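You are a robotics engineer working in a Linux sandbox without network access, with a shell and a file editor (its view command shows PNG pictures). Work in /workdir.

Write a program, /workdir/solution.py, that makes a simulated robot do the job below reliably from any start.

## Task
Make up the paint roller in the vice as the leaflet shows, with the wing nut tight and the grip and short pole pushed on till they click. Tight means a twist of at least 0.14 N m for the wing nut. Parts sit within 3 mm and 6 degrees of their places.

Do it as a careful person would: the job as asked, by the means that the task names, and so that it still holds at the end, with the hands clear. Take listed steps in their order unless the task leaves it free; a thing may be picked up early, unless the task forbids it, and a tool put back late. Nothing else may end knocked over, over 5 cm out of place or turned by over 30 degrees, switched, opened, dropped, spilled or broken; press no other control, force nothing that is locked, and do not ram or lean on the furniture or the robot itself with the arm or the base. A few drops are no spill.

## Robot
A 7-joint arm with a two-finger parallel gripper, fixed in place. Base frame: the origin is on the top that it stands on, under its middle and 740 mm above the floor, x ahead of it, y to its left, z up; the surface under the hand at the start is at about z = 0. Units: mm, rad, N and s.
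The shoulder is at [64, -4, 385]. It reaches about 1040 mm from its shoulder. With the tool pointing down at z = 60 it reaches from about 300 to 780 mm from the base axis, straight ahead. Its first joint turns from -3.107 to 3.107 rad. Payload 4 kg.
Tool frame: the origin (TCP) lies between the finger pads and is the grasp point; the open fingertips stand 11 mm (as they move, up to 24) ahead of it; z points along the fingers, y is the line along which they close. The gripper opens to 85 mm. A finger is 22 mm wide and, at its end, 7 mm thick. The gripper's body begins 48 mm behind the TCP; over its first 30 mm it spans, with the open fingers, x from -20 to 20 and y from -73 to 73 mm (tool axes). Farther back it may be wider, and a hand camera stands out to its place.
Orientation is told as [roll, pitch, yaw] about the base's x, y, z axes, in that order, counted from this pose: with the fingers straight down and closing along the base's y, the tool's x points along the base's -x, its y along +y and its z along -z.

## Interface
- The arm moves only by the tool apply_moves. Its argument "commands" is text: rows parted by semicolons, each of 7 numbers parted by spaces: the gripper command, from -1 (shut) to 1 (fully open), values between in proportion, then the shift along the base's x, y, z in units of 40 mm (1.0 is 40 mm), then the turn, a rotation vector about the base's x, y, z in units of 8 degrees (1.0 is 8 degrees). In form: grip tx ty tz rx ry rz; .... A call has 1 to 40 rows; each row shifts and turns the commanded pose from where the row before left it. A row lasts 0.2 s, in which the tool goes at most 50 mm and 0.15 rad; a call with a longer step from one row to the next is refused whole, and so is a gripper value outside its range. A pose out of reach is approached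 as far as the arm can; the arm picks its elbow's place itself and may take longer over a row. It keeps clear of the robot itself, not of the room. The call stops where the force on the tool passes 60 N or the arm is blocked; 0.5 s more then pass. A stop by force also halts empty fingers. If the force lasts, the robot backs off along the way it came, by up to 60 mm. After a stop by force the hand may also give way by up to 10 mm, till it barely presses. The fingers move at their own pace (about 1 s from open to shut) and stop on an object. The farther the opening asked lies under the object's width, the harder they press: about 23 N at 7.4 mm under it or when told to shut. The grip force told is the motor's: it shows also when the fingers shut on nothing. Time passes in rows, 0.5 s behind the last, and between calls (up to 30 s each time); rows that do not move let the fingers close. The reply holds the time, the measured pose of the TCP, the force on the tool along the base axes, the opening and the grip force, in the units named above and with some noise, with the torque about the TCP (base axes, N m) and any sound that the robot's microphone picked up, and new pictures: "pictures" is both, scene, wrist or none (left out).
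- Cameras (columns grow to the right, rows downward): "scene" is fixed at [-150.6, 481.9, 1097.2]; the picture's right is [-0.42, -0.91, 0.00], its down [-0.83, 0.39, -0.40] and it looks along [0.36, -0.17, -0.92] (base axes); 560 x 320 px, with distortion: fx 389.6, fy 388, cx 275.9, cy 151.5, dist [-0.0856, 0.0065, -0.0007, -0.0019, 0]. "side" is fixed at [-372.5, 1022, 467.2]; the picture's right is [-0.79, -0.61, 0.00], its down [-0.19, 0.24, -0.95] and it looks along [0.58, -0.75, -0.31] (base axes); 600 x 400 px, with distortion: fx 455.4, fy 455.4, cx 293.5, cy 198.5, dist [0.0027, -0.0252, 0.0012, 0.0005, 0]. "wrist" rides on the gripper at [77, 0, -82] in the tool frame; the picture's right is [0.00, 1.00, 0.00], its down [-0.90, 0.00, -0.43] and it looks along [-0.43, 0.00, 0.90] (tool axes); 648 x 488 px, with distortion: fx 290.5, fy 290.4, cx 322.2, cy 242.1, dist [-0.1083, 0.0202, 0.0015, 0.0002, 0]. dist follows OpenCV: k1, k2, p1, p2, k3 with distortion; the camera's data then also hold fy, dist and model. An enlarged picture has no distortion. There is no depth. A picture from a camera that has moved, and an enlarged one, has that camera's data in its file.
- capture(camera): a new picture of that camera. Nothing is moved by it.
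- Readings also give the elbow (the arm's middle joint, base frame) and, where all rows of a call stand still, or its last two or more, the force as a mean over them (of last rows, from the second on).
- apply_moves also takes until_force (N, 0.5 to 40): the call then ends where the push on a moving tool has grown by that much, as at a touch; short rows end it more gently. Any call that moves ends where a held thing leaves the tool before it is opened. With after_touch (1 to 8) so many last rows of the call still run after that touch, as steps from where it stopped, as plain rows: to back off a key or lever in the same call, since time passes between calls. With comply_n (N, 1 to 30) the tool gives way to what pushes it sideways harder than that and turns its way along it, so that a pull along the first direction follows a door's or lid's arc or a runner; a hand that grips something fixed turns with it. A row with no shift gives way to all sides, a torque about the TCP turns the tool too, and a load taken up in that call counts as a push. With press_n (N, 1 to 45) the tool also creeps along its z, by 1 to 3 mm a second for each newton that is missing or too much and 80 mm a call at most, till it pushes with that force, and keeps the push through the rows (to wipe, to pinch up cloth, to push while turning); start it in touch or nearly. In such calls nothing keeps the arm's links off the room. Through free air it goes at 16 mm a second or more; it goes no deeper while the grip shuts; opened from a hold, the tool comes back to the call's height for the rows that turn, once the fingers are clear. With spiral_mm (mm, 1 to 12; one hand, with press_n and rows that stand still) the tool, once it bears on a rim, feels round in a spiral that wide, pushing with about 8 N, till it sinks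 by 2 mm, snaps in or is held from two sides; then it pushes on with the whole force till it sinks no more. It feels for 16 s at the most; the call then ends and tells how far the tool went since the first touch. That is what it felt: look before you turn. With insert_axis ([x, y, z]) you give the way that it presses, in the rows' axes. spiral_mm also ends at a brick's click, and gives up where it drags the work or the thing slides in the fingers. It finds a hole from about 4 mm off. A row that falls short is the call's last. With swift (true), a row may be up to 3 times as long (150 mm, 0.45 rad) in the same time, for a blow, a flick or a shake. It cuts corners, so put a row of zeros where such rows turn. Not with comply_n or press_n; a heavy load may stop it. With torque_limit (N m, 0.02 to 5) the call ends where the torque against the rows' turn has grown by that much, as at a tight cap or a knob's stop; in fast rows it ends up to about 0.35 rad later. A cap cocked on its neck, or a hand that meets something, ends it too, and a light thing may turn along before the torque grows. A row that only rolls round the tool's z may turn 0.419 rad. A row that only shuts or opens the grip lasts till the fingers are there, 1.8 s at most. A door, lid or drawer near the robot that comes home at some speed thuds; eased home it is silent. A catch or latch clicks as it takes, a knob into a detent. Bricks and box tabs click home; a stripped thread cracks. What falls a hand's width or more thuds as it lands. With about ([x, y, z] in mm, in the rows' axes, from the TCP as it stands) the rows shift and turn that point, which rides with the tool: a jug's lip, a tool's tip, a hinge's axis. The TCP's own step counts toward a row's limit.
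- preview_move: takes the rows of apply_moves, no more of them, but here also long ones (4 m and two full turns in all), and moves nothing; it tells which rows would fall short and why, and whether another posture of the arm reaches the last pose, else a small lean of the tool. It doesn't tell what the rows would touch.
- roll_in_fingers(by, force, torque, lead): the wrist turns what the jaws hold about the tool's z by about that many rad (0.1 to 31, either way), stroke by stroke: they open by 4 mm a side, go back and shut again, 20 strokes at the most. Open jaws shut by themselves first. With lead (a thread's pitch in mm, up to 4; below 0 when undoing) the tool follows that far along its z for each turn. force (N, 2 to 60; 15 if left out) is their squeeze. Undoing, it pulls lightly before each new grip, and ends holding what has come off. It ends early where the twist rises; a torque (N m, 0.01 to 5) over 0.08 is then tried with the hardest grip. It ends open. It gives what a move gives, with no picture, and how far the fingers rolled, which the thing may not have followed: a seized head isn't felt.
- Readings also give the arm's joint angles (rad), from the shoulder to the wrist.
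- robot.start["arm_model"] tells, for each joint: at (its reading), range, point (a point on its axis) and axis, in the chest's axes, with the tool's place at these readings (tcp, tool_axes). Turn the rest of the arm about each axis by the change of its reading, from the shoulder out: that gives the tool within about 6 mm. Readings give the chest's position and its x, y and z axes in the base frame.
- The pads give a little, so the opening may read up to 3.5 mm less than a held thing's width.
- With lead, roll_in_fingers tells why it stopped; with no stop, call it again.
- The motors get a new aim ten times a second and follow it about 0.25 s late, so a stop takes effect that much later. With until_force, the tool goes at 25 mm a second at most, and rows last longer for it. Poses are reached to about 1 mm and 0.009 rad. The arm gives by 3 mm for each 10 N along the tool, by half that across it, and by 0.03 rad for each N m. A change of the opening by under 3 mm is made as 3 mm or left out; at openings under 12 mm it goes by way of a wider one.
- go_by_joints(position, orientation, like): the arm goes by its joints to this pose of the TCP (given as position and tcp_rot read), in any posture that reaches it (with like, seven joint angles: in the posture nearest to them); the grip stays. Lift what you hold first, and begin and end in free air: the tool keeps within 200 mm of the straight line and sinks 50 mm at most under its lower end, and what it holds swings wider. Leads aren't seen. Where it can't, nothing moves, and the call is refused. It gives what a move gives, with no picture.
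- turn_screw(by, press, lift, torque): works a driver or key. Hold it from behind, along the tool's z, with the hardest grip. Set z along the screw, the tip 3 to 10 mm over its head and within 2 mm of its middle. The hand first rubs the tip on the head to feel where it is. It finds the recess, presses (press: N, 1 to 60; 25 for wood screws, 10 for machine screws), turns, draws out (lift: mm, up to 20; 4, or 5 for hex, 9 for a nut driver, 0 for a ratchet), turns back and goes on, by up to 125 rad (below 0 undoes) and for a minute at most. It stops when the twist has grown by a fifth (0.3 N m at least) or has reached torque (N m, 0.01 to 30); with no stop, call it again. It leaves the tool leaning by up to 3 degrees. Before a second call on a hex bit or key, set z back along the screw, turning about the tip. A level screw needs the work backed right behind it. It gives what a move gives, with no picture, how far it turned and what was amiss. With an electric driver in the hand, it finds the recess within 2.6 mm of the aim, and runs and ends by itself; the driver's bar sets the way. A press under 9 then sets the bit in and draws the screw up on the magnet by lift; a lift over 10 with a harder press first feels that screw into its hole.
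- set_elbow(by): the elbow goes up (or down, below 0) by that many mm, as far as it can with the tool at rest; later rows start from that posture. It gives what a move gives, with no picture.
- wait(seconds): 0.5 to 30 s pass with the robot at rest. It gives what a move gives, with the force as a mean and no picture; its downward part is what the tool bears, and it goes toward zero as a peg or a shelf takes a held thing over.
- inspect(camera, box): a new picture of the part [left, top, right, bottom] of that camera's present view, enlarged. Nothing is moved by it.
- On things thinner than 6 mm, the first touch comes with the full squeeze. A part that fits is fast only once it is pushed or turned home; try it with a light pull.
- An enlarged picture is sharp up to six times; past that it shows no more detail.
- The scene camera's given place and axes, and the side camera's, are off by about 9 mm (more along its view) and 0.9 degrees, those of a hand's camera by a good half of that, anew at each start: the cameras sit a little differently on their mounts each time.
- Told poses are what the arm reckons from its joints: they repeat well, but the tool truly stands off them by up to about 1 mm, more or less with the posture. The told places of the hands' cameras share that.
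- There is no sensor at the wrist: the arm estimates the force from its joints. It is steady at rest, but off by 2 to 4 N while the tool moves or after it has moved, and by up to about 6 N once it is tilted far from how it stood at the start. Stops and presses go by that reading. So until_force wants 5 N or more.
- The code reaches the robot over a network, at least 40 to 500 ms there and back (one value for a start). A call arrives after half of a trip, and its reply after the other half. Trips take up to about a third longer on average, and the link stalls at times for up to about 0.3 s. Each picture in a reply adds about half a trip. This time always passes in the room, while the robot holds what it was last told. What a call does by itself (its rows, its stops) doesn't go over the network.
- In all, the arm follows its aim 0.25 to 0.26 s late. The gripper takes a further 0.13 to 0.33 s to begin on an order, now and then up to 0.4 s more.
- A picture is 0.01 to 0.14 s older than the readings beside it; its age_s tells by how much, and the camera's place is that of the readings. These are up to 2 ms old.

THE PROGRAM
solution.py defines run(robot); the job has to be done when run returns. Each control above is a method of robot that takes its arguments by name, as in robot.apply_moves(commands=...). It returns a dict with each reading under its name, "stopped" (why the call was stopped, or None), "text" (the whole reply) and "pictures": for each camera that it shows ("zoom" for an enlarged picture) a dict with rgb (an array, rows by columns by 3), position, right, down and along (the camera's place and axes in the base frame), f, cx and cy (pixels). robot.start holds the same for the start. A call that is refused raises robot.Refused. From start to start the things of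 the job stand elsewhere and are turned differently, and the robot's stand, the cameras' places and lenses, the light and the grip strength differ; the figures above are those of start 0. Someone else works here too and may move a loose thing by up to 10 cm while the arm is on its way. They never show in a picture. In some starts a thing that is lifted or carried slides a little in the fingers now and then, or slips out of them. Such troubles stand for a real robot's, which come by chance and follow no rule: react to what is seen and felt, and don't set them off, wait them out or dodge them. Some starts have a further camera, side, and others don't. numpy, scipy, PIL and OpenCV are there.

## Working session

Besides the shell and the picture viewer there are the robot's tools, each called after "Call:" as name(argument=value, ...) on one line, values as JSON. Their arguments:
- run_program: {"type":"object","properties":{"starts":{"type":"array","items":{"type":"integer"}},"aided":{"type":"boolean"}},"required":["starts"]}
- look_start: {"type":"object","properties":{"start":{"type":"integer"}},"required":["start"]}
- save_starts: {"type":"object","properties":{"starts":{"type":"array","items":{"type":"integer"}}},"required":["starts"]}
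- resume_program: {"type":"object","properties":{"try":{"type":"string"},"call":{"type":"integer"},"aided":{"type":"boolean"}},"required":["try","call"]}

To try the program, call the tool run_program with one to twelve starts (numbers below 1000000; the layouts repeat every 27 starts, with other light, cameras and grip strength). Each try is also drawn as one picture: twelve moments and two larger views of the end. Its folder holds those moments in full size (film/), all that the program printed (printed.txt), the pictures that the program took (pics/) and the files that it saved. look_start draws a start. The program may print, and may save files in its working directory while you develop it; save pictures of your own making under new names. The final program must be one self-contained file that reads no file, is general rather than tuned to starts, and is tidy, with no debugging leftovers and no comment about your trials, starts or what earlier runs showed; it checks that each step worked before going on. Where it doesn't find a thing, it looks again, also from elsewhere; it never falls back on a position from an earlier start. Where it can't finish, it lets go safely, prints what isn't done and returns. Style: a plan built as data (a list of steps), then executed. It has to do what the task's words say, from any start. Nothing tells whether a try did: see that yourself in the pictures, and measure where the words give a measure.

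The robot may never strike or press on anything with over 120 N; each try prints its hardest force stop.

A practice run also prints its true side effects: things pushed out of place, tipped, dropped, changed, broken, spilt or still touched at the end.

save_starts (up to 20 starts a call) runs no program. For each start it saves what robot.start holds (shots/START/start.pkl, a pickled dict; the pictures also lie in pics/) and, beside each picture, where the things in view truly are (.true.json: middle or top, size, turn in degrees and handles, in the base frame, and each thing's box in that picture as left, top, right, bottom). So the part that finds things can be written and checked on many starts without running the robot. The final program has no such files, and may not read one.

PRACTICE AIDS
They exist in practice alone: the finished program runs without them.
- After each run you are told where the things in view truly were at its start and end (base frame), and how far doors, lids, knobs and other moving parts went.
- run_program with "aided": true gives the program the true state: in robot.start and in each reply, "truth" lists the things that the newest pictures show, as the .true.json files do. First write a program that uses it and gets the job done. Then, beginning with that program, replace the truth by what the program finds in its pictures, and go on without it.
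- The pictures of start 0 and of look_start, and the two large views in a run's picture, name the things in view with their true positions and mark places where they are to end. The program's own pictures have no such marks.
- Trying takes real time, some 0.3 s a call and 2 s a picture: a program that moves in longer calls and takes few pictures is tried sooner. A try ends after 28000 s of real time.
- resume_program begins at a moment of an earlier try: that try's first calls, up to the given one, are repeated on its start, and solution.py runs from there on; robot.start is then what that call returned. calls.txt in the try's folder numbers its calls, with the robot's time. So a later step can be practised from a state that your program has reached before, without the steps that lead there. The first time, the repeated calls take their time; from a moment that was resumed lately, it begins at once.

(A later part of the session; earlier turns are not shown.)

```bash
cd /workdir && cat src/a_head.py src/b_kin.py src/c_shapes.py src/d_things.py
```

```text
"""Make up the paint roller that is clamped in the vice.

Order of the leaflet: spacer, lower hub, sleeve, upper hub, wing nut, grip, pole.
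Units are mm, rad and N. A frame is a 4 x 4 pose, in the robot's base unless said otherwise.
"""
import itertools
from dataclasses import dataclass, replace

import cv2
import numpy as np
from scipy.optimize import least_squares
from scipy.sparse.csgraph import dijkstra
from scipy.spatial.transform import Rotation

X, Y, UP = np.eye(3)
TOOL_DOWN = np.diag([-1.0, 1.0, -1.0])
inverse = np.linalg.inv


class Failed(Exception):
    """A step did not work."""


# ---------------------------------------------------------------- geometry

def vec(*values):
    return np.array(values, float)


def length(v):
    return np.linalg.norm(v, axis=-1)


def unit(v):
    return v / np.maximum(length(v), 1e-9)[..., None]


def heading(angle):
    """Level unit vector at this angle from the base's x."""
    return vec(np.cos(angle), np.sin(angle), 0)


def bearing(v):
    return np.arctan2(v[1], v[0])


def around(count):
    return np.arange(count) * 2 * np.pi / count


def wrap(angle):
    return (angle + np.pi) % (2 * np.pi) - np.pi


def turn(rotation_vector):
    return Rotation.from_rotvec(np.array(rotation_vector, float)).as_matrix()


def turn_between(start, end):
    return Rotation.from_matrix(end @ np.swapaxes(start, -1, -2)).as_rotvec()


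def axes_from(z, x):
    """Axes (columns) with this z and an x as near to the given one as can be."""
    z = unit(z)
    x = unit(x - z * np.dot(x, z))
    return np.stack([x, np.cross(z, x), z], -1)


def frame_at(position=(0, 0, 0), axes=np.eye(3)):
    frame = np.zeros(np.broadcast_shapes(np.shape(position)[:-1], axes.shape[:-2]) + (4, 4))
    frame[..., :3, :3], frame[..., :3, 3], frame[..., 3, 3] = axes, position, 1
    return frame


def shifted(frame, shift):
    return frame_at(frame[..., :3, 3] + shift, frame[..., :3, :3])


def spun(frame, angle):
    """The frame turned about its own z."""
    return frame @ frame_at(axes=turn(np.multiply.outer(angle, UP)))


def out_of(frame, points):
    """Points given in a frame (or in each of a stack of frames), in the frame's parent."""
    origin = frame[:3, 3] if frame.ndim == 2 else frame[..., None, :3, 3]
    return np.asarray(points, float) @ np.swapaxes(frame[..., :3, :3], -1, -2) + origin


def into(frame, points):
    return (points - frame[:3, 3]) @ frame[:3, :3]


def between(start, end, step, angle):
    """Frames on the straight way from start to end, so far apart at most; start is left out."""
    shift, twist = end[:3, 3] - start[:3, 3], turn_between(start[:3, :3], end[:3, :3])
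    count = max(1, int(np.ceil(max(length(shift) / step, length(twist) / angle))))
    share = np.arange(1, count + 1)[:, None] / count
    return frame_at(start[:3, 3] + share * shift, turn(share * twist) @ start[:3, :3])


def along_lines(starts, ends, step):
    """Evenly spread points on line segments, and the segments' directions there."""
    counts = np.ceil(length(ends - starts) / step).astype(int)
    which = np.repeat(np.arange(len(counts)), counts)
    share = (np.arange(len(which)) - (np.cumsum(counts) - counts)[which] + 0.5) / counts[which]
    runs = (ends - starts)[which]
    return starts[which] + share[:, None] * runs, unit(runs)


# ---------------------------------------------------------------- kinematics

class Kinematics:
    """The arm's chain, from robot.start. All methods work on stacks of postures."""

    def __init__(self, start):
        model = start["arm_model"]
        self.zero = np.array(model["at"], float)
        self.limit = np.array(model["range"], float)
        chest = np.array(start["chest position"], float)
        self.points = np.array(model["point"], float) + chest
        self.axes = unit(np.array(model["axis"], float))
        self.tool = frame_at(model["tcp"] + chest, Rotation.from_matrix(np.transpose(model["tool_axes"])).as_matrix())
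        self.points, self.axes, self.tool = (a[0] for a in self.chain(np.zeros((1, 7))))
        self.zero = np.zeros(7)
        self.shoulder = vec(*self.points[0, :2], self.points[1, 2])
        self.upper, self.fore, self.hand = np.diff(np.r_[self.points[[1, 3, 5], 2], self.tool[2, 3]])

    def chain(self, q):
        """Points on the joints' axes, those axes, and the tool's frame."""
        rot, shift = np.tile(np.eye(3), (len(q), 1, 1)), np.zeros((len(q), 3))
        points, axes = [], []
        for point, axis, angle in zip(self.points, self.axes, (q - self.zero).T):
            points.append(rot @ point + shift)
            axes.append(rot @ axis)
            rot = rot @ turn(angle[:, None] * axis)
            shift = points[-1] - rot @ point
        return np.stack(points, 1), np.stack(axes, 1), frame_at(shift, rot) @ self.tool

    def follow(self, q, frame, rounds=3):
        """The postures nearest to q with the tool at this frame, and whether they get there."""
        for left in range(rounds, -1, -1):
            points, axes, tool = self.chain(q)
            tcp = tool[:, :3, 3]
            error = np.c_[(frame[..., :3, 3] - tcp) / 1000, turn_between(tool[:, :3, :3], frame[..., :3, :3])]
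            if left:
                jac = np.concatenate([np.cross(axes, tcp[:, None] - points) / 1000, axes], -1)
                square = jac.transpose(0, 2, 1) @ jac + 1e-5 * np.eye(6)
                q = q + np.clip((jac @ np.linalg.solve(square, error[..., None]))[..., 0], -0.5, 0.5)
        return q, np.abs(error).max(-1) < 0.002

    def solve(self, frame, swivel, flip):
        """Postures with the elbow swung by swivel from upright; flip (1 or -1) is the wrist's bend."""
        reach = frame[:3, 3] - self.hand * frame[:3, 2] - self.shoulder
        line, span = unit(reach), length(reach)
        along = (span ** 2 + self.upper ** 2 - self.fore ** 2) / (2 * span)
        out = turn(np.outer(swivel, line)) @ unit(UP - line * line[2])
        upper = unit(line * along + out * np.sqrt(max(self.upper ** 2 - along ** 2, 1.0)))
        q = np.zeros((len(swivel), 7))
        q[:, 0], q[:, 1] = bearing(upper.T), np.arccos(upper[:, 2])
        rot = turn(q[:, :1] * UP) @ turn(q[:, 1:2] * Y)
        for joint, link, sign in ((2, unit(reach - self.upper * upper), 1), (4, frame[None, :3, 2], flip)):
            local = (link[:, None] @ rot)[:, 0].T
            q[:, joint], q[:, joint + 1] = -bearing(sign * local), sign * np.arccos(np.clip(local[2], -1, 1))
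            rot = rot @ turn(-q[:, joint, None] * UP) @ turn(q[:, joint + 1, None] * Y)
        rest = rot.transpose(0, 2, 1) @ frame[:3, :3] @ self.tool[:3, :3].T
        q[:, 6] = -bearing(rest[:, :, 0].T)
        return self.follow(q, frame)

    def room(self, q):
        """How far each posture is from the nearest end of a joint's range."""
        return np.minimum(q - self.limit[:, 0], self.limit[:, 1] - q).min(-1)


# ---------------------------------------------------------------- shapes

def polygon_distance(corners, points):
    """Distance of points in a plane from a polygon; below 0 inside it."""
    sides = np.roll(corners, -1, 0) - corners
    du, dv = points[:, :1] - corners[:, 0], points[:, 1:] - corners[:, 1]
    share = np.clip((du * sides[:, 0] + dv * sides[:, 1]) / (sides ** 2).sum(1), 0, 1)
    distance = np.hypot(du - share * sides[:, 0], dv - share * sides[:, 1]).min(1)
    crossed = ((dv < 0) != (dv < sides[:, 1])) & (sides[:, 1] * (dv * sides[:, 0] - du * sides[:, 1]) > 0)
    return np.where(crossed.sum(1) % 2, -distance, distance)


class Turned:
    """A round solid about the z of its frame; the outline is a closed list of (radius, height)."""

    def __init__(self, outline, frame=np.eye(4)):
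        self.outline, self.frame = np.array(outline, float), frame
        radii, heights = self.outline.T
        self.section = np.stack([np.where(radii > 0, radii, -1000), heights], 1)
        self.low, self.high = vec(-radii.max(), -radii.max(), heights.min()), vec(radii.max(), radii.max(), heights.max())

    def distance(self, points):
        return polygon_distance(self.section, np.stack([length(points[:, :2]), points[:, 2]], 1))

    def edges(self, eye, step):
        """Points and directions on the sharp rims, and on the flanks as outlined from the eye."""
        sides = unit(np.roll(self.outline, -1, 0) - self.outline)
        bends = (sides * np.roll(sides, 1, 0)).sum(1)
        for (radius, height), end, (dr, dz), bend in zip(self.outline, np.roll(self.outline, -1, 0), sides, bends):
            if radius > 0 and bend < 0.9:
                angles = around(int(2 * np.pi * radius / step) + 4)
                ring = np.stack([np.cos(angles), np.sin(angles), 0 * angles], 1)
                yield radius * ring + height * UP, np.cross(UP, ring)
            graze = dz * radius + dr * (eye[2] - height)
            if radius > 0 and abs(graze) < abs(dz) * length(eye[:2]):
                angle = np.arccos(graze / (dz * length(eye[:2])))
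                out = np.array([heading(bearing(eye) + angle), heading(bearing(eye) - angle)])
                yield along_lines(radius * out + height * UP, end[0] * out + end[1] * UP, step)


class Slab:
    """A polygon in the xy plane of its frame, drawn out from z = low to z = high."""

    def __init__(self, outline, low, high, frame=np.eye(4)):
        self.outline, self.frame = np.array(outline, float), frame
        self.low, self.high = vec(*self.outline.min(0), low), vec(*self.outline.max(0), high)

    def distance(self, points):
        gaps = np.stack([polygon_distance(self.outline, points[:, :2]),
                         np.maximum(self.low[2] - points[:, 2], points[:, 2] - self.high[2])], 1)
        return length(np.maximum(gaps, 0)) + np.minimum(gaps.max(1), 0)

    def edges(self, eye, step):
        low, high = (np.insert(self.outline, 2, z, 1) for z in (self.low[2], self.high[2]))
        yield along_lines(np.r_[low, high, low], np.r_[np.roll(low, 1, 0), np.roll(high, 1, 0), high], step)


def box(xs, ys, zs):
    return Slab([(xs[0], ys[0]), (xs[1], ys[0]), (xs[1], ys[1]), (xs[0], ys[1])], *zs)


def rod(start, end, radius):
    run = vec(*end) - start
    return Turned([(0, 0), (radius, 0), (radius, length(run)), (0, length(run))],
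                  frame_at(start, axes_from(run, vec(3, 2, 1))))


@dataclass(frozen=True, eq=False)
class Body:
    """Solids that belong together, at a place; step is the spacing of points on their edges."""
    solids: tuple
    step: float = 10.0
    frame: np.ndarray = None

    def at(self, frame):
        return replace(self, frame=frame)

    @property
    def middle(self):
        """The middle of its first solid."""
        solid = self.solids[0]
        return out_of(self.frame @ solid.frame, (solid.low + solid.high) / 2)

    def distance(self, points, within):
        """Distance of points (n x 3) from the body; exact where it is less than within."""
        nearest = np.full(len(points), np.inf)
        if not len(points):
            return nearest
        low, high = points.min(0), points.max(0)
        for solid in self.solids:
            frame = self.frame @ solid.frame
            middle, half = into(frame, (low + high) / 2), (high - low) / 2 @ np.abs(frame[:3, :3]) + within
            if (middle + half < solid.low).any() or (middle - half > solid.high).any():
                continue
            local = into(frame, points)
            out = np.maximum(solid.low - local, local - solid.high)
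            near = np.maximum(np.maximum(out[:, 0], out[:, 1]), out[:, 2]) < within
            if near.any():
                nearest[near] = np.minimum(nearest[near], solid.distance(local[near]))
        return nearest

    def edges(self, eye):
        points, directions = [], []
        for solid in self.solids:
            frame = self.frame @ solid.frame
            for local, along in solid.edges(into(frame, eye), self.step):
                points.append(out_of(frame, local))
                directions.append(along @ frame[:3, :3].T)
        return np.concatenate(points), np.concatenate(directions)


def hidden(eye, points, bodies, caution=0.0):
    """Which points the bodies hide from the eye, or come within this angle of hiding."""
    steps = 0.8 * 1.27 ** np.arange(26)
    samples = (points[:, None] + unit(eye - points)[:, None] * steps[:, None]).reshape(-1, 3)
    nearest = np.min([body.distance(samples, caution * steps[-1]) for body in bodies], 0).reshape(-1, len(steps))
    return ((nearest < caution * steps - 0.15) & (steps < length(eye - points)[:, None])).any(1)


def balls_in(low, high, margin):
    """Balls (x, y, z, radius) that fill a box, and its corners, all grown by the margin."""
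    low, high = np.minimum(low, high), np.maximum(low, high)
    radius = (high - low).min() / 2
    spans = [np.linspace(a + radius, b - radius, 1 + int(np.ceil((b - a - 2 * radius) / (1.5 * radius) - 0.01)))
             for a, b in zip(low, high)]
    return ([(*centre, radius + margin) for centre in itertools.product(*spans)]
            + [(*corner, margin) for corner in itertools.product(*zip(low, high))])


def fingertip(opening):
    """How far the fingertips stand ahead of the TCP."""
    return np.interp(opening, [20, 36, 46, 54, 68, 85], [24, 23.5, 22, 20.6, 17.5, 11])


def hand_balls(opening):
    """The gripper and its camera as balls in the tool's frame."""
    tip, half, wide = fingertip(opening), opening / 2, 57 + opening * 0.19
    balls = [(0, 0, z, 46) for z in (-95, -120, -145, -170)]
    for low, high, margin in (((70, -13, -106), (96, 13, -80), 4), ((30, -45, -157), (73, 45, -137), 4),
                              ((30, -15, -137), (85, 15, -106), 4), ((-54, -19, -115), (-30, 19, -79), 4),
                              ((-20, -wide, -85), (20, wide, -48), 2)):
        balls += balls_in(low, high, margin)
    for side in (1, -1):
        balls += balls_in((-11, side * half, tip - 37), (11, side * (half + 7), tip), 0)
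        balls += [(x, side * half, tip - back, 0) for x, back in
                  ((0, 0), (-5.5, 0), (5.5, 0), *itertools.product((-11, 11), (6, 12, 18)))]
        balls += balls_in((-11, side * (half + 2), tip - 40), (11, side * (half + 17), tip - 17), 0)
        balls += balls_in((-18, side * half * 0.8, -52), (18, side * (half + wide + 17) / 2, tip - 42), 1)
    return np.array(balls)


# ---------------------------------------------------------------- the things of the job
# The bench's frame stands on the top under the axle; the shank points along its -y.

AXLE_TIP, SHANK_TIP, SHANK_HEIGHT = 250.2, 155.3, 148.0
LEVEL = axes_from(-Y, X)
FLIP = turn(np.pi * X)
AXLE = Turned([(0, 45), (3, 45), (3, 53), (6, 53), (6, 55), (3, 55), (3, AXLE_TIP - 2.4), (2, AXLE_TIP), (0, AXLE_TIP)])
SHANK = Turned([(0, 80), (3, 80), (3, 104.2), (5.4, 106.6), (5.4, 109), (3, 109), (3, SHANK_TIP - 2.4), (2, SHANK_TIP),
                (0, SHANK_TIP)], frame_at((0, 0, SHANK_HEIGHT), LEVEL))
WIRE = Body((AXLE, SHANK, rod((0, -70, 47), (0, -70, 141), 3), rod((0, -62, 39), (0, -8, 39), 3),
             rod((0, -70, 141), (0, -78, 148), 3)), 3.0)
VICE = Body((box((-49, 49), (-85, 4), (0, 7.5)), box((3, 9), (-59, -19), (38, 48)), box((-9, -3), (-59, -19), (38, 48)),
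             box((-27, 27), (-57, -22), (8, 44)), rod((60, -67, 22), (60, -13, 22), 2),
             rod((27, -40, 22), (62, -40, 22), 3.5)), 5.0)
ROOM = Body((box((325, 900), (-1500, 1500), (0, 1500)), box((-1500, 900), (-1500, -710), (0, 1500)),
             box((120, 325), (500, 1000), (0, 280))))
TOP = Body((box((-435, 325), (-710, 1000), (-40, 0)),))
LEAFLET_FACE = Body((Slab([(0, -212), (305, -212), (305, 212), (0, 212)], -2, 0, frame_at((0, 0, 1.5), turn(-1.052 * Y))),), 12.0)
LEAFLET = Body((Slab([(-1, 0), (196, 0), (151, 268)], -213, 213, frame_at(axes=LEVEL)),))


@dataclass(frozen=True)
class Hold:
    """A stretch along a part's axis where the pads can take it."""
    width: float
    start: float
    end: float
    cost: float = 0.0


@dataclass(frozen=True, eq=False)
class Part:
    """A loose part; its axis is its z."""
    name: str
    body: Body
    colours: tuple
    rests: tuple            # the frames in which it can lie, the handiest first
    holds: tuple
    seat: np.ndarray        # its frame when in place, in the bench's frame
    out: np.ndarray         # the way off its rod, in the bench's frame
    run: float              # how far that way it leaves the rod
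    slide: float = 0.0      # how far it may be left to slide home by itself
    clicks: bool = False
    winged: bool = False    # it is held along its x only
    reverse: np.ndarray = None      # a move that maps it onto itself, end for end
    cradles: tuple = ()     # where along it cradles carry it
    mark: Body = None       # the stretch that has those colours, if not all of it


def lying(height, middle, tilt=0.0):
    """The frame of a part on its side, with this place on its axis at this height."""
    return frame_at((0, 0, height), LEVEL @ turn(tilt * X)) @ frame_at((0, 0, -middle))


def cradles_at(places):
    return Body(tuple(box((-23, 23), (-30, 17), (place - 7, place + 7)) for place in places))


def tinted(*tint):
    """A colour: it tells how much tones, relative to those of the wooden top, are like it, from 0 to 1."""
    return lambda tones: np.clip(1.4 * (1 - length(tones[..., 1:] - tint) / length(tint)), 0, 1)


def dark(tones):
    return np.clip(-2.5 * tones[..., 0] - 1, 0, 1)


GREY, STEEL, CREAM = tinted(-0.13, -0.25), tinted(-0.05, -0.16), tinted(-0.11, -0.08)
RED, YELLOW = tinted(0.8, -0.15), tinted(0.09, 0.39)
WING = [(7, 2.3), (12.5, 4.7), (18, 13.2), (16.5, 20.9), (12.3, 22), (7, 14)]
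WING_ROLL = 0.31

SPACER = Part("spacer", Body((Turned([(3.4, 1), (4.5, 0), (10, 0), (10, 10), (4.5, 10), (3.4, 9)]),), 1.5), (GREY,),
              (frame_at(), lying(10, 5)), (Hold(20, 0, 10),), frame_at((0, 0, 55)), UP, AXLE_TIP - 55,
              slide=170, reverse=frame_at((0, 0, 10), FLIP))
LOWER_HUB = Part("lower hub", Body((Turned([(3.4, 1), (5, 0), (23, 0), (23, 8), (18.75, 8), (18.75, 21.75), (16.6, 28),
                                            (5, 28), (3.4, 27)]),), 3.0), (RED,),
                 (frame_at(), lying(20, 14, 0.32), frame_at((0, 0, 28), FLIP)), (Hold(37.5, 9, 22), Hold(46, 0, 8, 0.5)),
                 frame_at((0, 0, 65)), UP, AXLE_TIP - 65, slide=150)
SLEEVE = Part("sleeve", Body((Turned([(19, 0), (20.85, 0), (20.85, 150), (19, 150)]),
                              Turned([(20.85, 0), (25.25, 0), (27.25, 3.5), (27.25, 146.5), (25.25, 150), (20.85, 150)])), 4.0),
              (CREAM, dark),
              (frame_at(), lying(27, 75)), (Hold(54, 120, 148), Hold(54, 85, 115, 0.5)), frame_at((0, 0, 73)), UP,
              AXLE_TIP - 73, reverse=frame_at((0, 0, 150), FLIP))
UPPER_HUB = replace(LOWER_HUB, name="upper hub", rests=LOWER_HUB.rests[::-1],
                    holds=(Hold(46, 0, 8),), seat=frame_at((0, 0, 231), FLIP), run=AXLE_TIP - 203, slide=0)
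NUT = Part("wing nut", Body((Turned([(3, 0), (7, 0), (7, 15), (3, 15)]), Slab(WING, -1.5, 1.5, frame_at(axes=LEVEL)),
                             Slab(vec(-1, 1) * WING, -1.5, 1.5, frame_at(axes=LEVEL))), 1.2), (GREY, STEEL),
           (frame_at(), lying(7, 11)), (Hold(36, 10.2, 16.2),), frame_at((0, 0, 238)), UP, AXLE_TIP - 238, winged=True)
GRIP = Part("grip", Body((Turned([(4, 0), (9, 0), (12.1, 6), (13.2, 14), (14, 22), (12.9, 30), (11.7, 38), (12.9, 50),
                                  (14, 62), (14.6, 80), (14.4, 95), (15.2, 108), (15.9, 122), (15.7, 125), (9, 125), (9, 92),
                                  (4, 92)]),), 3.0), (GREY,),
            (lying(14.5, 62, -0.025), lying(30, 62)), (Hold(29, 40, 62), Hold(29, 56, 78, 0.3)),
            frame_at((0, -109, SHANK_HEIGHT), LEVEL), -Y, SHANK_TIP - 109, clicks=True, cradles=(22, 100))
POLE = Part("pole", Body((Turned([(0, 0), (6.5, 0), (8.7, 5), (8.7, 34), (13.2, 34), (13.2, 58), (11, 64), (9.8, 64),
                                  (9.8, 129), (12.5, 129), (14, 133), (14, 158), (12.3, 163), (12.3, 282), (13.5, 282),
                                  (13.5, 350), (10, 360), (0, 360)]),), 4.0), (YELLOW,),
            (lying(13.8, 180), lying(30, 180)), (Hold(24.6, 169, 191),), frame_at((0, -198.5, SHANK_HEIGHT), LEVEL), -Y, 35.5,
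            clicks=True, cradles=(98, 252), mark=Body((rod((0, 0, 163), (0, 0, 282), 12.3),), 4.0))
PARTS = (SLEEVE, POLE, GRIP, LOWER_HUB, UPPER_HUB, SPACER, NUT)
```

```bash
cd /workdir && cat src/e_sight.py src/f_arm.py src/g_top.py
```

```text
# ---------------------------------------------------------------- pictures

class View:
    """A picture with its camera. mount: the camera's shift and turn from its told place, in its own axes."""

    def __init__(self, picture, mount=np.zeros(6), hand=np.zeros((0, 4))):
        self.rgb, self.hand = np.ascontiguousarray(picture["rgb"], np.uint8), hand
        axes = np.array([picture["right"], picture["down"], picture["along"]], float).T
        self.told = frame_at(picture["position"], Rotation.from_matrix(axes).as_matrix())
        self.lens = np.array([[picture["f"], 0, picture["cx"] - 0.5],
                              [0, picture.get("fy", picture["f"]), picture["cy"] - 0.5], [0, 0, 1]], float)
        self.dist = np.array(picture.get("dist", [0] * 5), float)
        self.remount(mount)
        red, green, blue = cv2.split(np.log(cv2.GaussianBlur(self.rgb.astype(np.float32), (0, 0), 0.7) + 12))
        self.tones = cv2.merge([(red + green + blue) / 3, red - green, green - blue])

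    def remount(self, mount):
        self.frame = self.told @ frame_at(mount[:3], turn(mount[3:]))
        self.eye = self.frame[:3, 3]

    def project(self, points):
        """Pixels of points; far outside the picture for what the camera does not face."""
        local = into(self.frame, points)
        x, y = (local[..., k] / np.maximum(local[..., 2], 1e-3) for k in (0, 1))
        k1, k2, p1, p2, k3 = self.dist
        r2 = np.minimum(x * x + y * y, 4)
        gain = 1 + r2 * (k1 + r2 * (k2 + r2 * k3))
        bent = np.stack([x * gain + 2 * p1 * x * y + p2 * (r2 + 2 * x * x),
                         y * gain + 2 * p2 * x * y + p1 * (r2 + 2 * y * y)], -1)
        return np.where(r2[..., None] < 4, bent * np.diag(self.lens)[:2] + self.lens[:2, 2], -1e4)

    def rays(self, pixels):
        pixels = np.asarray(pixels, float)
        flat = cv2.undistortPointsIter(pixels.reshape(-1, 1, 2), self.lens, self.dist, None, None, (3, 20, 1e-5))
        return unit(np.insert(flat.reshape(pixels.shape), 2, 1, -1) @ self.frame[:3, :3].T)

    def on_level(self, pixels, height):
        rays = self.rays(pixels)
        return self.eye + rays * (height - self.eye[2]) / np.minimum(rays[..., 2:], -1e-3)

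    def past_hand(self, rays):
        """Which rays (n x 3) miss the hand."""
        centres = self.hand[:, :3] - self.eye
        reach = rays @ centres.T
        return ~((reach > 0) & (length(centres) ** 2 - reach ** 2 < self.hand[:, 3] ** 2)).any(1)

    def shows(self, points, bodies, caution=0.0):
        """Which points (n x 3) are in the picture, with neither the hand nor a body before them."""
        pixels = self.project(points)
        shown = ((pixels > 2) & (pixels < vec(*self.rgb.shape[1::-1]) - 3)).all(1)
        shown &= self.past_hand(unit(points - self.eye))
        shown[shown] = ~hidden(self.eye, points[shown], bodies, caution)
        return shown

    def sample(self, image, pixels):
        pixels = pixels.astype(np.float32)
        return cv2.remap(image, pixels[..., 0], pixels[..., 1], cv2.INTER_LINEAR, borderMode=cv2.BORDER_REPLICATE)


def nearest_edges(view, points, directions, reach, tint):
    """Look across model edges for edges in the picture.

    Gives the way across each (in space), how far off the picture's edge lies that way, and how clear it is."""
    across = unit(np.cross(directions, points - view.eye))
    pixels = view.project(points)
    per_mm, along = view.project(points + across) - pixels, view.project(points + directions) - pixels
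    pixel = 1 / np.median(length(per_mm))
    reach = max(reach, 2 * pixel)
    step = max(reach / 16, 0.6 * pixel)
    offsets = np.arange(-int(reach / step) - 2, int(reach / step) + 3) * step
    line = pixels[:, None] + offsets[:, None] * per_mm[:, None]
    tones = sum(view.sample(view.tones, line + k * step * along[:, None]) for k in (-2, 0, 2)) / 3
    change = length((tones[:, 2:] - tones[:, :-2]) * tint)
    before, here, after = change[:, :-2], change[:, 1:-1], change[:, 2:]
    clear = here ** 2 / (here ** 2 + 0.05 ** 2) * ((here >= before) & (here > after))
    best = (np.arange(len(points)),
            np.argmax(clear * here ** 0.3 * np.exp(-2 * (offsets[2:-2] / reach) ** 2), 1))
    fine = 0.5 * (before - after)[best] / np.minimum((before + after - 2 * here)[best], -1e-6)
    return across, offsets[2:-2][best[1]] + step * np.clip(fine, -1, 1), clear[best], reach


def fit(body, views, loose, reaches, others=(), about=None, tint=(0.5, 1.5, 1.5)):
    """Move a body till its edges lie on those of the pictures; gives it and the share of edges found.

    loose: how far it may well be shifted along, and turned about, the axes of the frame `about` (if left out: the
    base's axes through its middle). reaches: how far to look, round by round."""
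    about = frame_at(body.middle) if about is None else about
    start, loose, moved = inverse(about) @ body.frame, vec(*loose), np.zeros(6)
    axes, pivot = about[:3, :3], about[:3, 3]
    for reach in reaches:
        rows, gaps, weights, scales = [], [], [], []
        for view in views:
            points, directions = body.edges(view.eye)
            shown = view.shows(points, [body, *others])
            if shown.sum() > 5:
                across, gap, clear, scale = nearest_edges(view, points[shown], directions[shown], reach, tint)
                levers = np.cross(points[shown] - pivot, across)
                rows.append(np.c_[across @ axes, levers @ axes] * loose)
                gaps.append(gap), weights.append(clear), scales.append(0 * gap + scale / 3)
        if not rows:
            return body, 0.0
        rows, gaps, weights, scales = map(np.concatenate, (rows, gaps, weights, scales))
        change = np.zeros(6)
        for _ in range(5):
            trust = weights / (scales ** 2 + (gaps - rows @ change) ** 2) * 100 / max(len(gaps), 100)
            change = np.linalg.solve((rows.T * trust) @ rows + np.eye(6), (rows.T * trust) @ gaps - moved)
        moved = moved + change
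        shift, twist = (moved * loose).reshape(2, 3)
        body = body.at(about @ frame_at(shift, turn(twist)) @ start)
    return body, float(np.mean(weights * np.exp(-0.5 * ((gaps - rows @ change) / scales) ** 2)))


# ---------------------------------------------------------------- the arm

ROOMY = 25.0
OVER_LOOSE_THINGS = 165.0
JOINT_WEIGHTS = vec(1.5, 1.5, 1, 1, 0.7, 0.7, 0.4)
COLUMN = Body((rod((60, 0, 0), (60, 0, 440), 58),), frame=np.eye(4))
STAND = Body((box((-112, 112), (-132, 222), (0, 102)), rod((-60, 175, 0), (-50, 180, 860), 50),
              box((-115, 55), (110, 260), (800, 950))), frame=np.eye(4))


def gaps(points, radii, bodies):
    """For each set of balls (n x m x 3, with m radii): the least gap to the bodies, ROOMY at most."""
    least = np.full(len(points), ROOMY)
    for group in (radii < 12, radii >= 12):
        if group.any():
            chosen = points[:, group]
            for body in bodies:
                distance = body.distance(chosen.reshape(-1, 3), ROOMY + radii[group].max())
                least = np.minimum(least, (distance.reshape(chosen.shape[:2]) - radii[group]).min(1))
    return least


def lowest(frames, balls):
    """The height of the lowest of the balls, which ride on each of these frames."""
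    return (out_of(frames, balls[:, :3])[..., 2] - balls[:, 3]).min(1)


def skin(body):
    """Points all over a body, as balls without size."""
    eyes = out_of(body.frame, [5000 * heading(angle) for angle in around(3)])
    coarse = replace(body, step=9.0)
    return np.insert(np.unique(np.concatenate([coarse.edges(eye)[0] for eye in eyes]).round(1), axis=0), 3, 0, 1)


@dataclass(frozen=True, eq=False)
class Route:
    """A way (frames of the tool, with straight moves between them) and the posture to begin it in."""
    cost: float
    way: np.ndarray
    posture: np.ndarray


class Arm:
    """Moves the arm, clear of the bodies in `things` (name: body)."""

    def __init__(self, robot, things):
        self.robot, self.things, self.kinematics = robot, things, Kinematics(robot.start)
        self.reply, self.opening, self.load, self.heard = robot.start, 85.0, None, ""
        self.aim, self.chance = self.measured, np.random.default_rng(0)

    @property
    def measured(self):
        return frame_at(self.reply["position"], Rotation.from_euler("xyz", self.reply["tcp_rot"]).as_matrix() @ TOOL_DOWN)

    @property
    def joints(self):
        return np.array(self.reply["joint angles"], float)

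    @property
    def width(self):
        return float(self.reply["grip_width"])

    @property
    def force(self):
        return np.array(self.reply.get("mean force", self.reply["contact_force"]), float)

    def bodies(self, skip=()):
        return [COLUMN, STAND] + [body for name, body in self.things.items() if name not in skip]

    def balls(self):
        """The hand as it is now, with what it holds, in the tool's frame."""
        return np.r_[hand_balls(self.width), skin(self.load)] if self.load else hand_balls(self.width)

    def hand_gap(self, frames, balls, skip=()):
        """The gap left round balls that ride on the tool, at each frame; below 0 where they hit the top."""
        above = lowest(frames, balls)
        return np.where(above < -0.2, above, gaps(out_of(frames, balls[:, :3]), balls[:, 3], self.bodies(skip)))

    def link_gap(self, q):
        """The gap left round the links, for each posture."""
        points, _, tool = self.kinematics.chain(q)
        shoulder, elbow, wrist = points[:, 1], points[:, 3], points[:, 5]
        upper = np.linspace(shoulder, elbow, 9, axis=1)[:, 2:]
        lower = np.concatenate([np.linspace(elbow, wrist, 7, axis=1),
                                np.linspace(wrist, tool[:, :3, 3], 7, axis=1)[:, 1:4]], 1)
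        hand = out_of(tool, [(0, 0, -10), (30, 0, -80)])
        folded = length(hand[:, :, None] - upper[:, None]).min((1, 2)) - 135
        return np.min([gaps(upper, np.full(7, 64.0), self.bodies()[1:]), folded, lower[..., 2].min(1) - 60,
                       gaps(lower, np.r_[np.full(7, 58.0), 52, 50, 48], self.bodies())], 0)

    def posture_for(self, way):
        """The best posture in which to begin a way of straight moves, and its cost; None if there is none."""
        swivel = np.tile([0, 0.3, -0.3, 0.6, -0.6, 0.9, -0.9, 1.25, -1.25], 2)
        first, good = self.kinematics.solve(way[0], swivel, np.repeat([1, -1], 9))
        good &= self.kinematics.room(first) > 0.08
        if not good.any():
            return None
        track, cost, good = [first[good]], np.abs(swivel[good]), good[good]
        for start, end in zip(way, way[1:]):
            for frame in between(start, end, 35, 0.2):
                q, reached = self.kinematics.follow(track[-1], frame)
                good &= reached & (np.abs(q - track[-1]).max(1) < 0.45)
                track.append(q)
        track = np.array(track)
        room = self.kinematics.room(track).min(0)
        gap = self.link_gap(track.reshape(-1, 7)).reshape(len(track), -1).min(0)
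        good &= (room > 0.08) & (gap > 0) & (track[..., 3].min(0) > 0.3)
        cost += (0.25 * length((track[0] - self.joints) * JOINT_WEIGHTS) + 4 * np.maximum(0.3 - room, 0)
                 + 1 - gap / ROOMY)
        best = np.argmin(np.where(good, cost, np.inf))
        return (track[0, best], cost[best]) if good[best] else None

    def choose(self, options, slack=1.0):
        """Of options (cost, way), the cheapest route that the arm can follow, or None."""
        best = None
        for cost, way in sorted(options, key=lambda option: option[0]):
            if best and cost + slack >= best.cost:
                break
            found = self.posture_for(way)
            if found and (not best or cost + found[1] < best.cost):
                best = Route(cost + found[1], np.array(way), found[0])
        return best

    def path_to(self, goal, height):
        """Postures from here to the goal with free straight joint moves between them, or None.

        Away from its ends the path keeps the hand above this height."""
        kinematics, balls, ends = self.kinematics, self.balls(), np.array([self.joints, goal])
        end_tools = kinematics.chain(ends)[2]
        end_gaps = np.minimum(self.hand_gap(end_tools, balls), self.link_gap(ends) + 10)

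        def free(q):
            tool = kinematics.chain(q)[2]
            apart = tool[:, None, :3, 3] - end_tools[:, :3, 3]
            needed = np.minimum((end_gaps - 3 + 0.15 * length(apart)).min(1), 18)
            floor = np.minimum((lowest(end_tools, balls) - 5 + 0.8 * length(apart[..., :2])).min(1), height)
            return (np.minimum(self.hand_gap(tool, balls), self.link_gap(q) + 10) > needed) & (lowest(tool, balls) > floor)

        raised = [kinematics.follow(ends, shifted(end_tools, rise * UP - back * end_tools[:, :3, 2]), 8)[0]
                  for rise, back in itertools.product((0, 60, 150, 280), (0, 60, 140))][1:]
        upright = [np.linspace(*ends, 5) * vec(1, 0, 1, 0, 1, 1, 1) + vec(0, lean, 0, bend, 0, 0, 0)
                   for lean, bend in itertools.product((0.05, 0.4), (0.7, 1.3))]
        middles = ends[0] + self.chance.random((120, 1)) * (ends[1] - ends[0])
        middles += self.chance.normal(size=(120, 7)) * self.chance.random((120, 1)) * 0.7 - vec(0, 0.3, 0, 0.2, 0, 0, 0)
        nodes = np.concatenate(raised + upright + [middles])
        nodes = np.r_[ends, nodes[(kinematics.room(nodes) > 0.06) & free(nodes)]]
        costs, checked = length((nodes[:, None] - nodes) * JOINT_WEIGHTS) + 0.2, set()
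        for _ in range(600):
            total, before = dijkstra(costs, indices=1, return_predecessors=True)
            if not np.isfinite(total[0]):
                break
            path = [0]
            while path[-1] != 1:
                path.append(before[path[-1]])
            for a, b in set(zip(path, path[1:])) - checked:
                if not free(np.linspace(nodes[a], nodes[b], int(costs[a, b] / 0.035))[1:-1]).all():
                    costs[a, b] = costs[b, a] = np.inf
                    break
                checked.add((a, b))
            else:
                return nodes[path]
        return None

    def travel(self, route):
        """Go through free air to the beginning of a route."""
        for height in (OVER_LOOSE_THINGS, 18, 18):
            path = self.path_to(route.posture, height)
            if path is not None:
                break
        else:
            raise Failed("there is no free way for the arm")
        for start, end in zip(path, path[1:]):
            for q in np.linspace(start, end, 2 + int(np.abs((end - start) * JOINT_WEIGHTS).max() / 0.7))[1:]:
                self.hop(q, route.way[0] if np.allclose(q, route.posture) else None)

    def hop(self, q, frame=None, splits=3):
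        """Go by the joints to a posture near by; in shorter hops if the robot refuses."""
        frame = self.kinematics.chain(q[None])[2][0] if frame is None else frame
        angles = Rotation.from_matrix(frame[:3, :3] @ TOOL_DOWN).as_euler("xyz")
        try:
            self.aim = frame
            self.call("go_by_joints", position=frame[:3, 3].tolist(), orientation=angles.tolist(), like=q.tolist())
        except Failed:
            note("hop refused", self.joints, q, self.measured[:3, 3], frame[:3, 3])
            if not splits:
                raise
            self.hop((self.joints + q) / 2, None, splits - 1)
            self.hop(q, frame, splits - 1)
        self.expect_arrival()

    def call(self, control, **arguments):
        try:
            self.reply = getattr(self.robot, control)(**arguments)
        except self.robot.Refused as refusal:
            self.aim = self.measured
            raise Failed(f"the robot refused a move: {refusal}") from None
        self.heard += str(self.reply.get("heard", ""))
        if self.ended_early:
            self.aim = self.measured

    @property
    def ended_early(self):
        return bool(self.reply["stopped"]) or "out of reach" in self.reply["text"]

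    def expect_arrival(self):
        if self.ended_early:
            raise Failed(f"a move ended early: {self.reply['stopped'] or 'out of reach'}")

    def rows(self, frames, rest=1, **options):
        """Lead the tool through these frames, one a row, and rest; tells whether nothing stopped it."""
        grip, rows = self.opening / 42.5 - 1, []
        for frame in [*frames, *[frames[-1] if len(frames) else self.aim] * rest]:
            shift, twist = frame[:3, 3] - self.aim[:3, 3], turn_between(self.aim[:3, :3], frame[:3, :3])
            rows.append(" ".join(f"{value:.5f}" for value in (grip, *shift / 40, *np.degrees(twist) / 8)))
            self.aim = frame
        for first in range(0, len(rows), 40):
            self.call("apply_moves", commands="; ".join(rows[first:first + 40]), **options)
            if self.ended_early:
                return False
        return True

    def move(self, frame, step=15.0):
        """Go straight to a frame."""
        self.rows(between(self.aim, frame, step, 0.1))
        self.expect_arrival()

    def steer(self, frame):
        """Go straight to a frame near by, and make up for what the arm misses it by."""
        self.move(frame, 6.0)
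        for _ in range(2):
            measured = self.measured
            miss, twist = frame[:3, 3] - measured[:3, 3], turn_between(measured[:3, :3], frame[:3, :3])
            if 0.35 < length(miss) + 50 * length(twist) < 3:
                self.move(frame_at(self.aim[:3, 3] + 0.7 * miss, turn(0.7 * twist) @ self.aim[:3, :3]))

    def feel(self, frame, force, step):
        """Go straight toward a frame till the push grows by this force; tells whether it got there."""
        return self.rows(between(self.aim, frame, step, 0.05), 2, until_force=force)

    def relax(self):
        """Stop pushing on whatever is in touch."""
        self.rows([self.measured])

    def set_opening(self, opening):
        self.opening = float(np.clip(opening, 0, 85))
        self.rows([])
        self.rows([], 2)


# ---------------------------------------------------------------- the bench top, as several pictures show it

class Plan:
    """A square grid on a level above the top."""

    def __init__(self, middle, half, cell, height):
        self.cell, self.corner = cell, vec(middle[0] - half, middle[1] - half, height)
        cells = np.arange(int(2 * half / cell))
        self.points = self.place(np.stack(np.meshgrid(cells, cells), -1))

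    def place(self, cells):
        return self.corner + np.insert(np.asarray(cells, float), 2, 0, -1) * self.cell

    def lay(self, view, image, bodies):
        """An image of the view laid on the grid, and the cells that it shows from above, with no body near behind."""
        coarse = self.points[2::5, 2::5]
        coarse = coarse + (coarse - view.eye) * min(self.corner[2], 60) / (view.eye[2] - self.corner[2])
        shown = view.shows(coarse.reshape(-1, 3), bodies, 0.12).reshape(coarse.shape[:2])
        shown &= unit(view.eye - coarse)[..., 2] > 0.6
        shown = cv2.resize(shown.astype(np.float32), self.points.shape[:2]) > 0.99
        return view.sample(image, view.project(self.points)), shown


def off_wood(tones, shown):
    """How far the colour of each cell is from that of most cells."""
    return length(tones[..., 1:] - np.median(tones[shown][:, 1:], 0))


def grain_matches(views, middle, bodies, reach):
    """Marks in the top that two views show: the views' numbers and the rays, in the cameras' axes."""
    plan, half, layers, matches = Plan(middle, 400, 1.25, 0), 8, [], []
    for view in views:
        tones, shown = plan.lay(view, view.tones, bodies)
        wood = shown & (off_wood(cv2.blur(tones, (9, 9)), shown) < 0.12)
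        grain = cv2.GaussianBlur(tones[..., 0], (0, 0), 0.8) - cv2.GaussianBlur(tones[..., 0], (0, 0), 3)
        inner = np.pad(cv2.erode(wood.astype(np.uint8), np.ones((19, 19)))[40:-40, 40:-40], 40)
        layers.append((grain, inner))
    for first, (grain, inner) in enumerate(layers):
        marks = cv2.goodFeaturesToTrack(grain, 70, 0.01, 12, mask=inner, blockSize=7)
        for (x, y), second in itertools.product([] if marks is None else marks[:, 0].astype(int), range(len(views))):
            if second == first or not layers[second][1][y, x]:
                continue
            wide = half + reach
            likeness = cv2.matchTemplate(layers[second][0][y - wide:y + wide + 1, x - wide:x + wide + 1],
                                         grain[y - half:y + half + 1, x - half:x + half + 1], cv2.TM_CCOEFF_NORMED)
            _, best, _, (column, row) = cv2.minMaxLoc(likeness)
            if best < 0.7 or min(column, row) == 0 or max(column, row) == 2 * reach:
                continue
            peak = likeness[row - 1:row + 2, column - 1:column + 2].astype(float)
            mixed = (peak[0, 0] + peak[2, 2] - peak[0, 2] - peak[2, 0]) / 4
            curve = [[np.diff(peak[1], 2)[0], mixed], [mixed, np.diff(peak[:, 1], 2)[0]]]
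            if np.linalg.eigvalsh(curve)[1] < -0.03:
                fine = np.linalg.solve(curve, [peak[1, 0] - peak[1, 2], peak[0, 1] - peak[2, 1]]) / 2
                there = plan.place(vec(x + column, y + row) - reach + fine)
                matches.append((first, second, unit(into(views[first].frame, plan.place((x, y)))),
                                unit(into(views[second].frame, there))))
    if len(matches) < 40:
        raise Failed("the pictures of the top have too little in common")
    return map(np.array, zip(*matches))


def calibrate(views, middle, bodies):
    """How the hand's camera sits on its mount: so that all views agree on the marks in the top."""
    told, scale, values = np.array([view.told for view in views]), vec(1, 1, 1, 2e-3, 2e-3, 2e-3), np.zeros(6)

    def misses(values):
        mount, slack = values[:6] * scale, values[6:].reshape(-1, 6) * scale * 0.3
        frames = told @ frame_at(mount[:3], turn(mount[3:]))
        frames = frames @ frame_at(slack[:, :3], turn(slack[:, 3:])) if len(slack) else frames
        rays = (frames[first, :3, :3] @ first_rays[..., None])[..., 0]
        marks = frames[first, :3, 3] - rays * frames[first, 2:3, 3] / rays[:, 2:]
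        seen = (unit(marks - frames[second, :3, 3])[:, None] @ frames[second, :3, :3])[:, 0]
        return np.r_[500 * (seen - second_rays).ravel(), 0.03 * values[:6], 0.7 * values[6:]]

    for reach, tolerances in ((18, (4.0, 1.0)), (3, (0.4,))):
        first, second, first_rays, second_rays = grain_matches(views, middle, bodies, reach)
        for tolerance in tolerances:
            guess = np.r_[values[:6], np.zeros(6 * len(views) * (tolerance < 1))]
            values = least_squares(misses, guess, loss="cauchy", f_scale=tolerance).x
        for view in views:
            view.remount(values[:6] * scale)
    return values[:6] * scale


def likeness(tones, part):
    return np.max([colour(tones) for colour in part.colours], 0).astype(np.float32)


class Map:
    """The tones of what lies on the top, relative to its wood, level by level, as most of the views show them."""

    def __init__(self, views, bench, fixtures):
        self.views, self.fixtures, self.middle, self.levels = views, fixtures, out_of(bench, (0, -60, 0)), {}
        self.plan = self.plan_at(0)
        cells = self.plan.points
        self.on_top = TOP.at(bench).distance(cells.reshape(-1, 3), 5).reshape(cells.shape[:2]) < 5
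        laid = [self.plan.lay(view, view.tones, fixtures) for view in views]
        self.woods = [np.median(tones[shown & self.on_top], 0) for tones, shown in laid]
        tones, seen = self.merge(0)
        wood = (seen & (length(tones[..., 1:]) < 0.13)).astype(np.float32)
        self.drift = cv2.blur(tones * wood[..., None], (45, 45)) / (cv2.blur(wood, (45, 45))[..., None] + 0.02)

    def plan_at(self, height):
        return Plan(self.middle, 600, 2.0, height)

    def merge(self, height, others=()):
        layers, plan, unseen = [], self.plan_at(height), np.float32(99)
        for view, wood in zip(self.views, self.woods):
            tones, shown = plan.lay(view, view.tones, [*self.fixtures, *others])
            layers.append(np.where((shown & self.on_top)[..., None], tones - wood, unseen))
        layers = np.sort(layers, 0)
        count = (layers < unseen).sum(0, keepdims=True)
        middle = (np.take_along_axis(layers, (count - 1) // 2, 0) + np.take_along_axis(layers, count // 2, 0))[0] / 2
        return middle * (count[0] > 0), count[0, ..., 0] > 0

    def tones(self, height, known):
        """The tones on about this level, with the known bodies left out."""
        height = 20 * int(height / 20) + 10
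        if height not in self.levels:
            tones, seen = self.merge(height)
            self.levels[height] = (tones - self.drift) * seen[..., None]
        return self.levels[height] * self.uncovered(known)[..., None]

    def uncovered(self, known):
        covered = np.zeros(self.on_top.shape, np.uint8)
        for body in known:
            for solid in body.solids:
                cv2.fillConvexPoly(covered, self.shadow(replace(body, solids=(solid,)), self.plan.corner), 1)
        return cv2.dilate(covered, np.ones((5, 5))) == 0

    def shadow(self, body, corner):
        """The cells of the outline of a body, from above."""
        cells = (body.edges(body.frame[:3, 3] + 5000 * UP)[0] - corner)[:, :2] / self.plan.cell
        return cv2.convexHull(cells.round().astype(np.int32))

    def guesses(self, part, known):
        """Where and how a part may lie, best first: (match, body)."""
        found, mark = [], part.mark or part.body
        for rest in part.rests:
            points = skin(mark.at(rest))[:, :3]
            reach, height = length(points[:, :2]).max(), points[:, 2].max() - 3
            alike = likeness(self.tones(height, known), part)
            taller = likeness(self.tones(height + 40, known), part) * (height < 20)
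            half = int(reach / self.plan.cell) + 8
            for angle in around(1 if abs(rest[2, 2]) > 0.9 and not part.winged else 2 * max(8, int(reach / 4))):
                frame, inside = spun(frame_at(), angle) @ rest, np.zeros((2 * half + 1,) * 2, np.float32)
                cv2.fillConvexPoly(inside, self.shadow(mark.at(frame), vec(-1, -1, 0) * half * self.plan.cell), 1)
                border = cv2.dilate(inside, np.ones((13, 13))) - cv2.dilate(inside, np.ones((3, 3)))
                match = (cv2.filter2D(alike - 0.4 * taller, -1, inside / inside.sum())
                         - cv2.filter2D(alike, -1, border / border.sum()))
                for _ in range(8):
                    _, best, _, cell = cv2.minMaxLoc(match)
                    found.append((best, part.body.at(shifted(frame, self.plan.place(cell)))))
                    cv2.circle(match, cell, half, 0, -1)
        return sorted(found, key=lambda guess: -guess[0])

    def clutter(self, known):
        """Whatever else stands on the top, as blocks to keep clear of."""
        tones, seen = self.merge(10, known)
        tints = (tones - self.drift)[..., 1:]
        taken = seen & self.uncovered(known) & ((length(tints) > 0.22) | (tints.sum(-1) < -0.17))
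        taken = cv2.morphologyEx(taken.astype(np.uint8), cv2.MORPH_OPEN, np.ones((5, 5)))
        taken = cv2.morphologyEx(cv2.dilate(taken, np.ones((11, 11))), cv2.MORPH_CLOSE, np.ones((15, 15)))
        outlines = cv2.findContours(taken, cv2.RETR_EXTERNAL, cv2.CHAIN_APPROX_SIMPLE)[0]
        corners = [self.plan.place(cv2.approxPolyDP(outline, 1.5, True)[:, 0]) for outline in outlines]
        return Body(tuple(Slab(outline[:, :2], 0, 70) for outline in corners), frame=np.eye(4))
```

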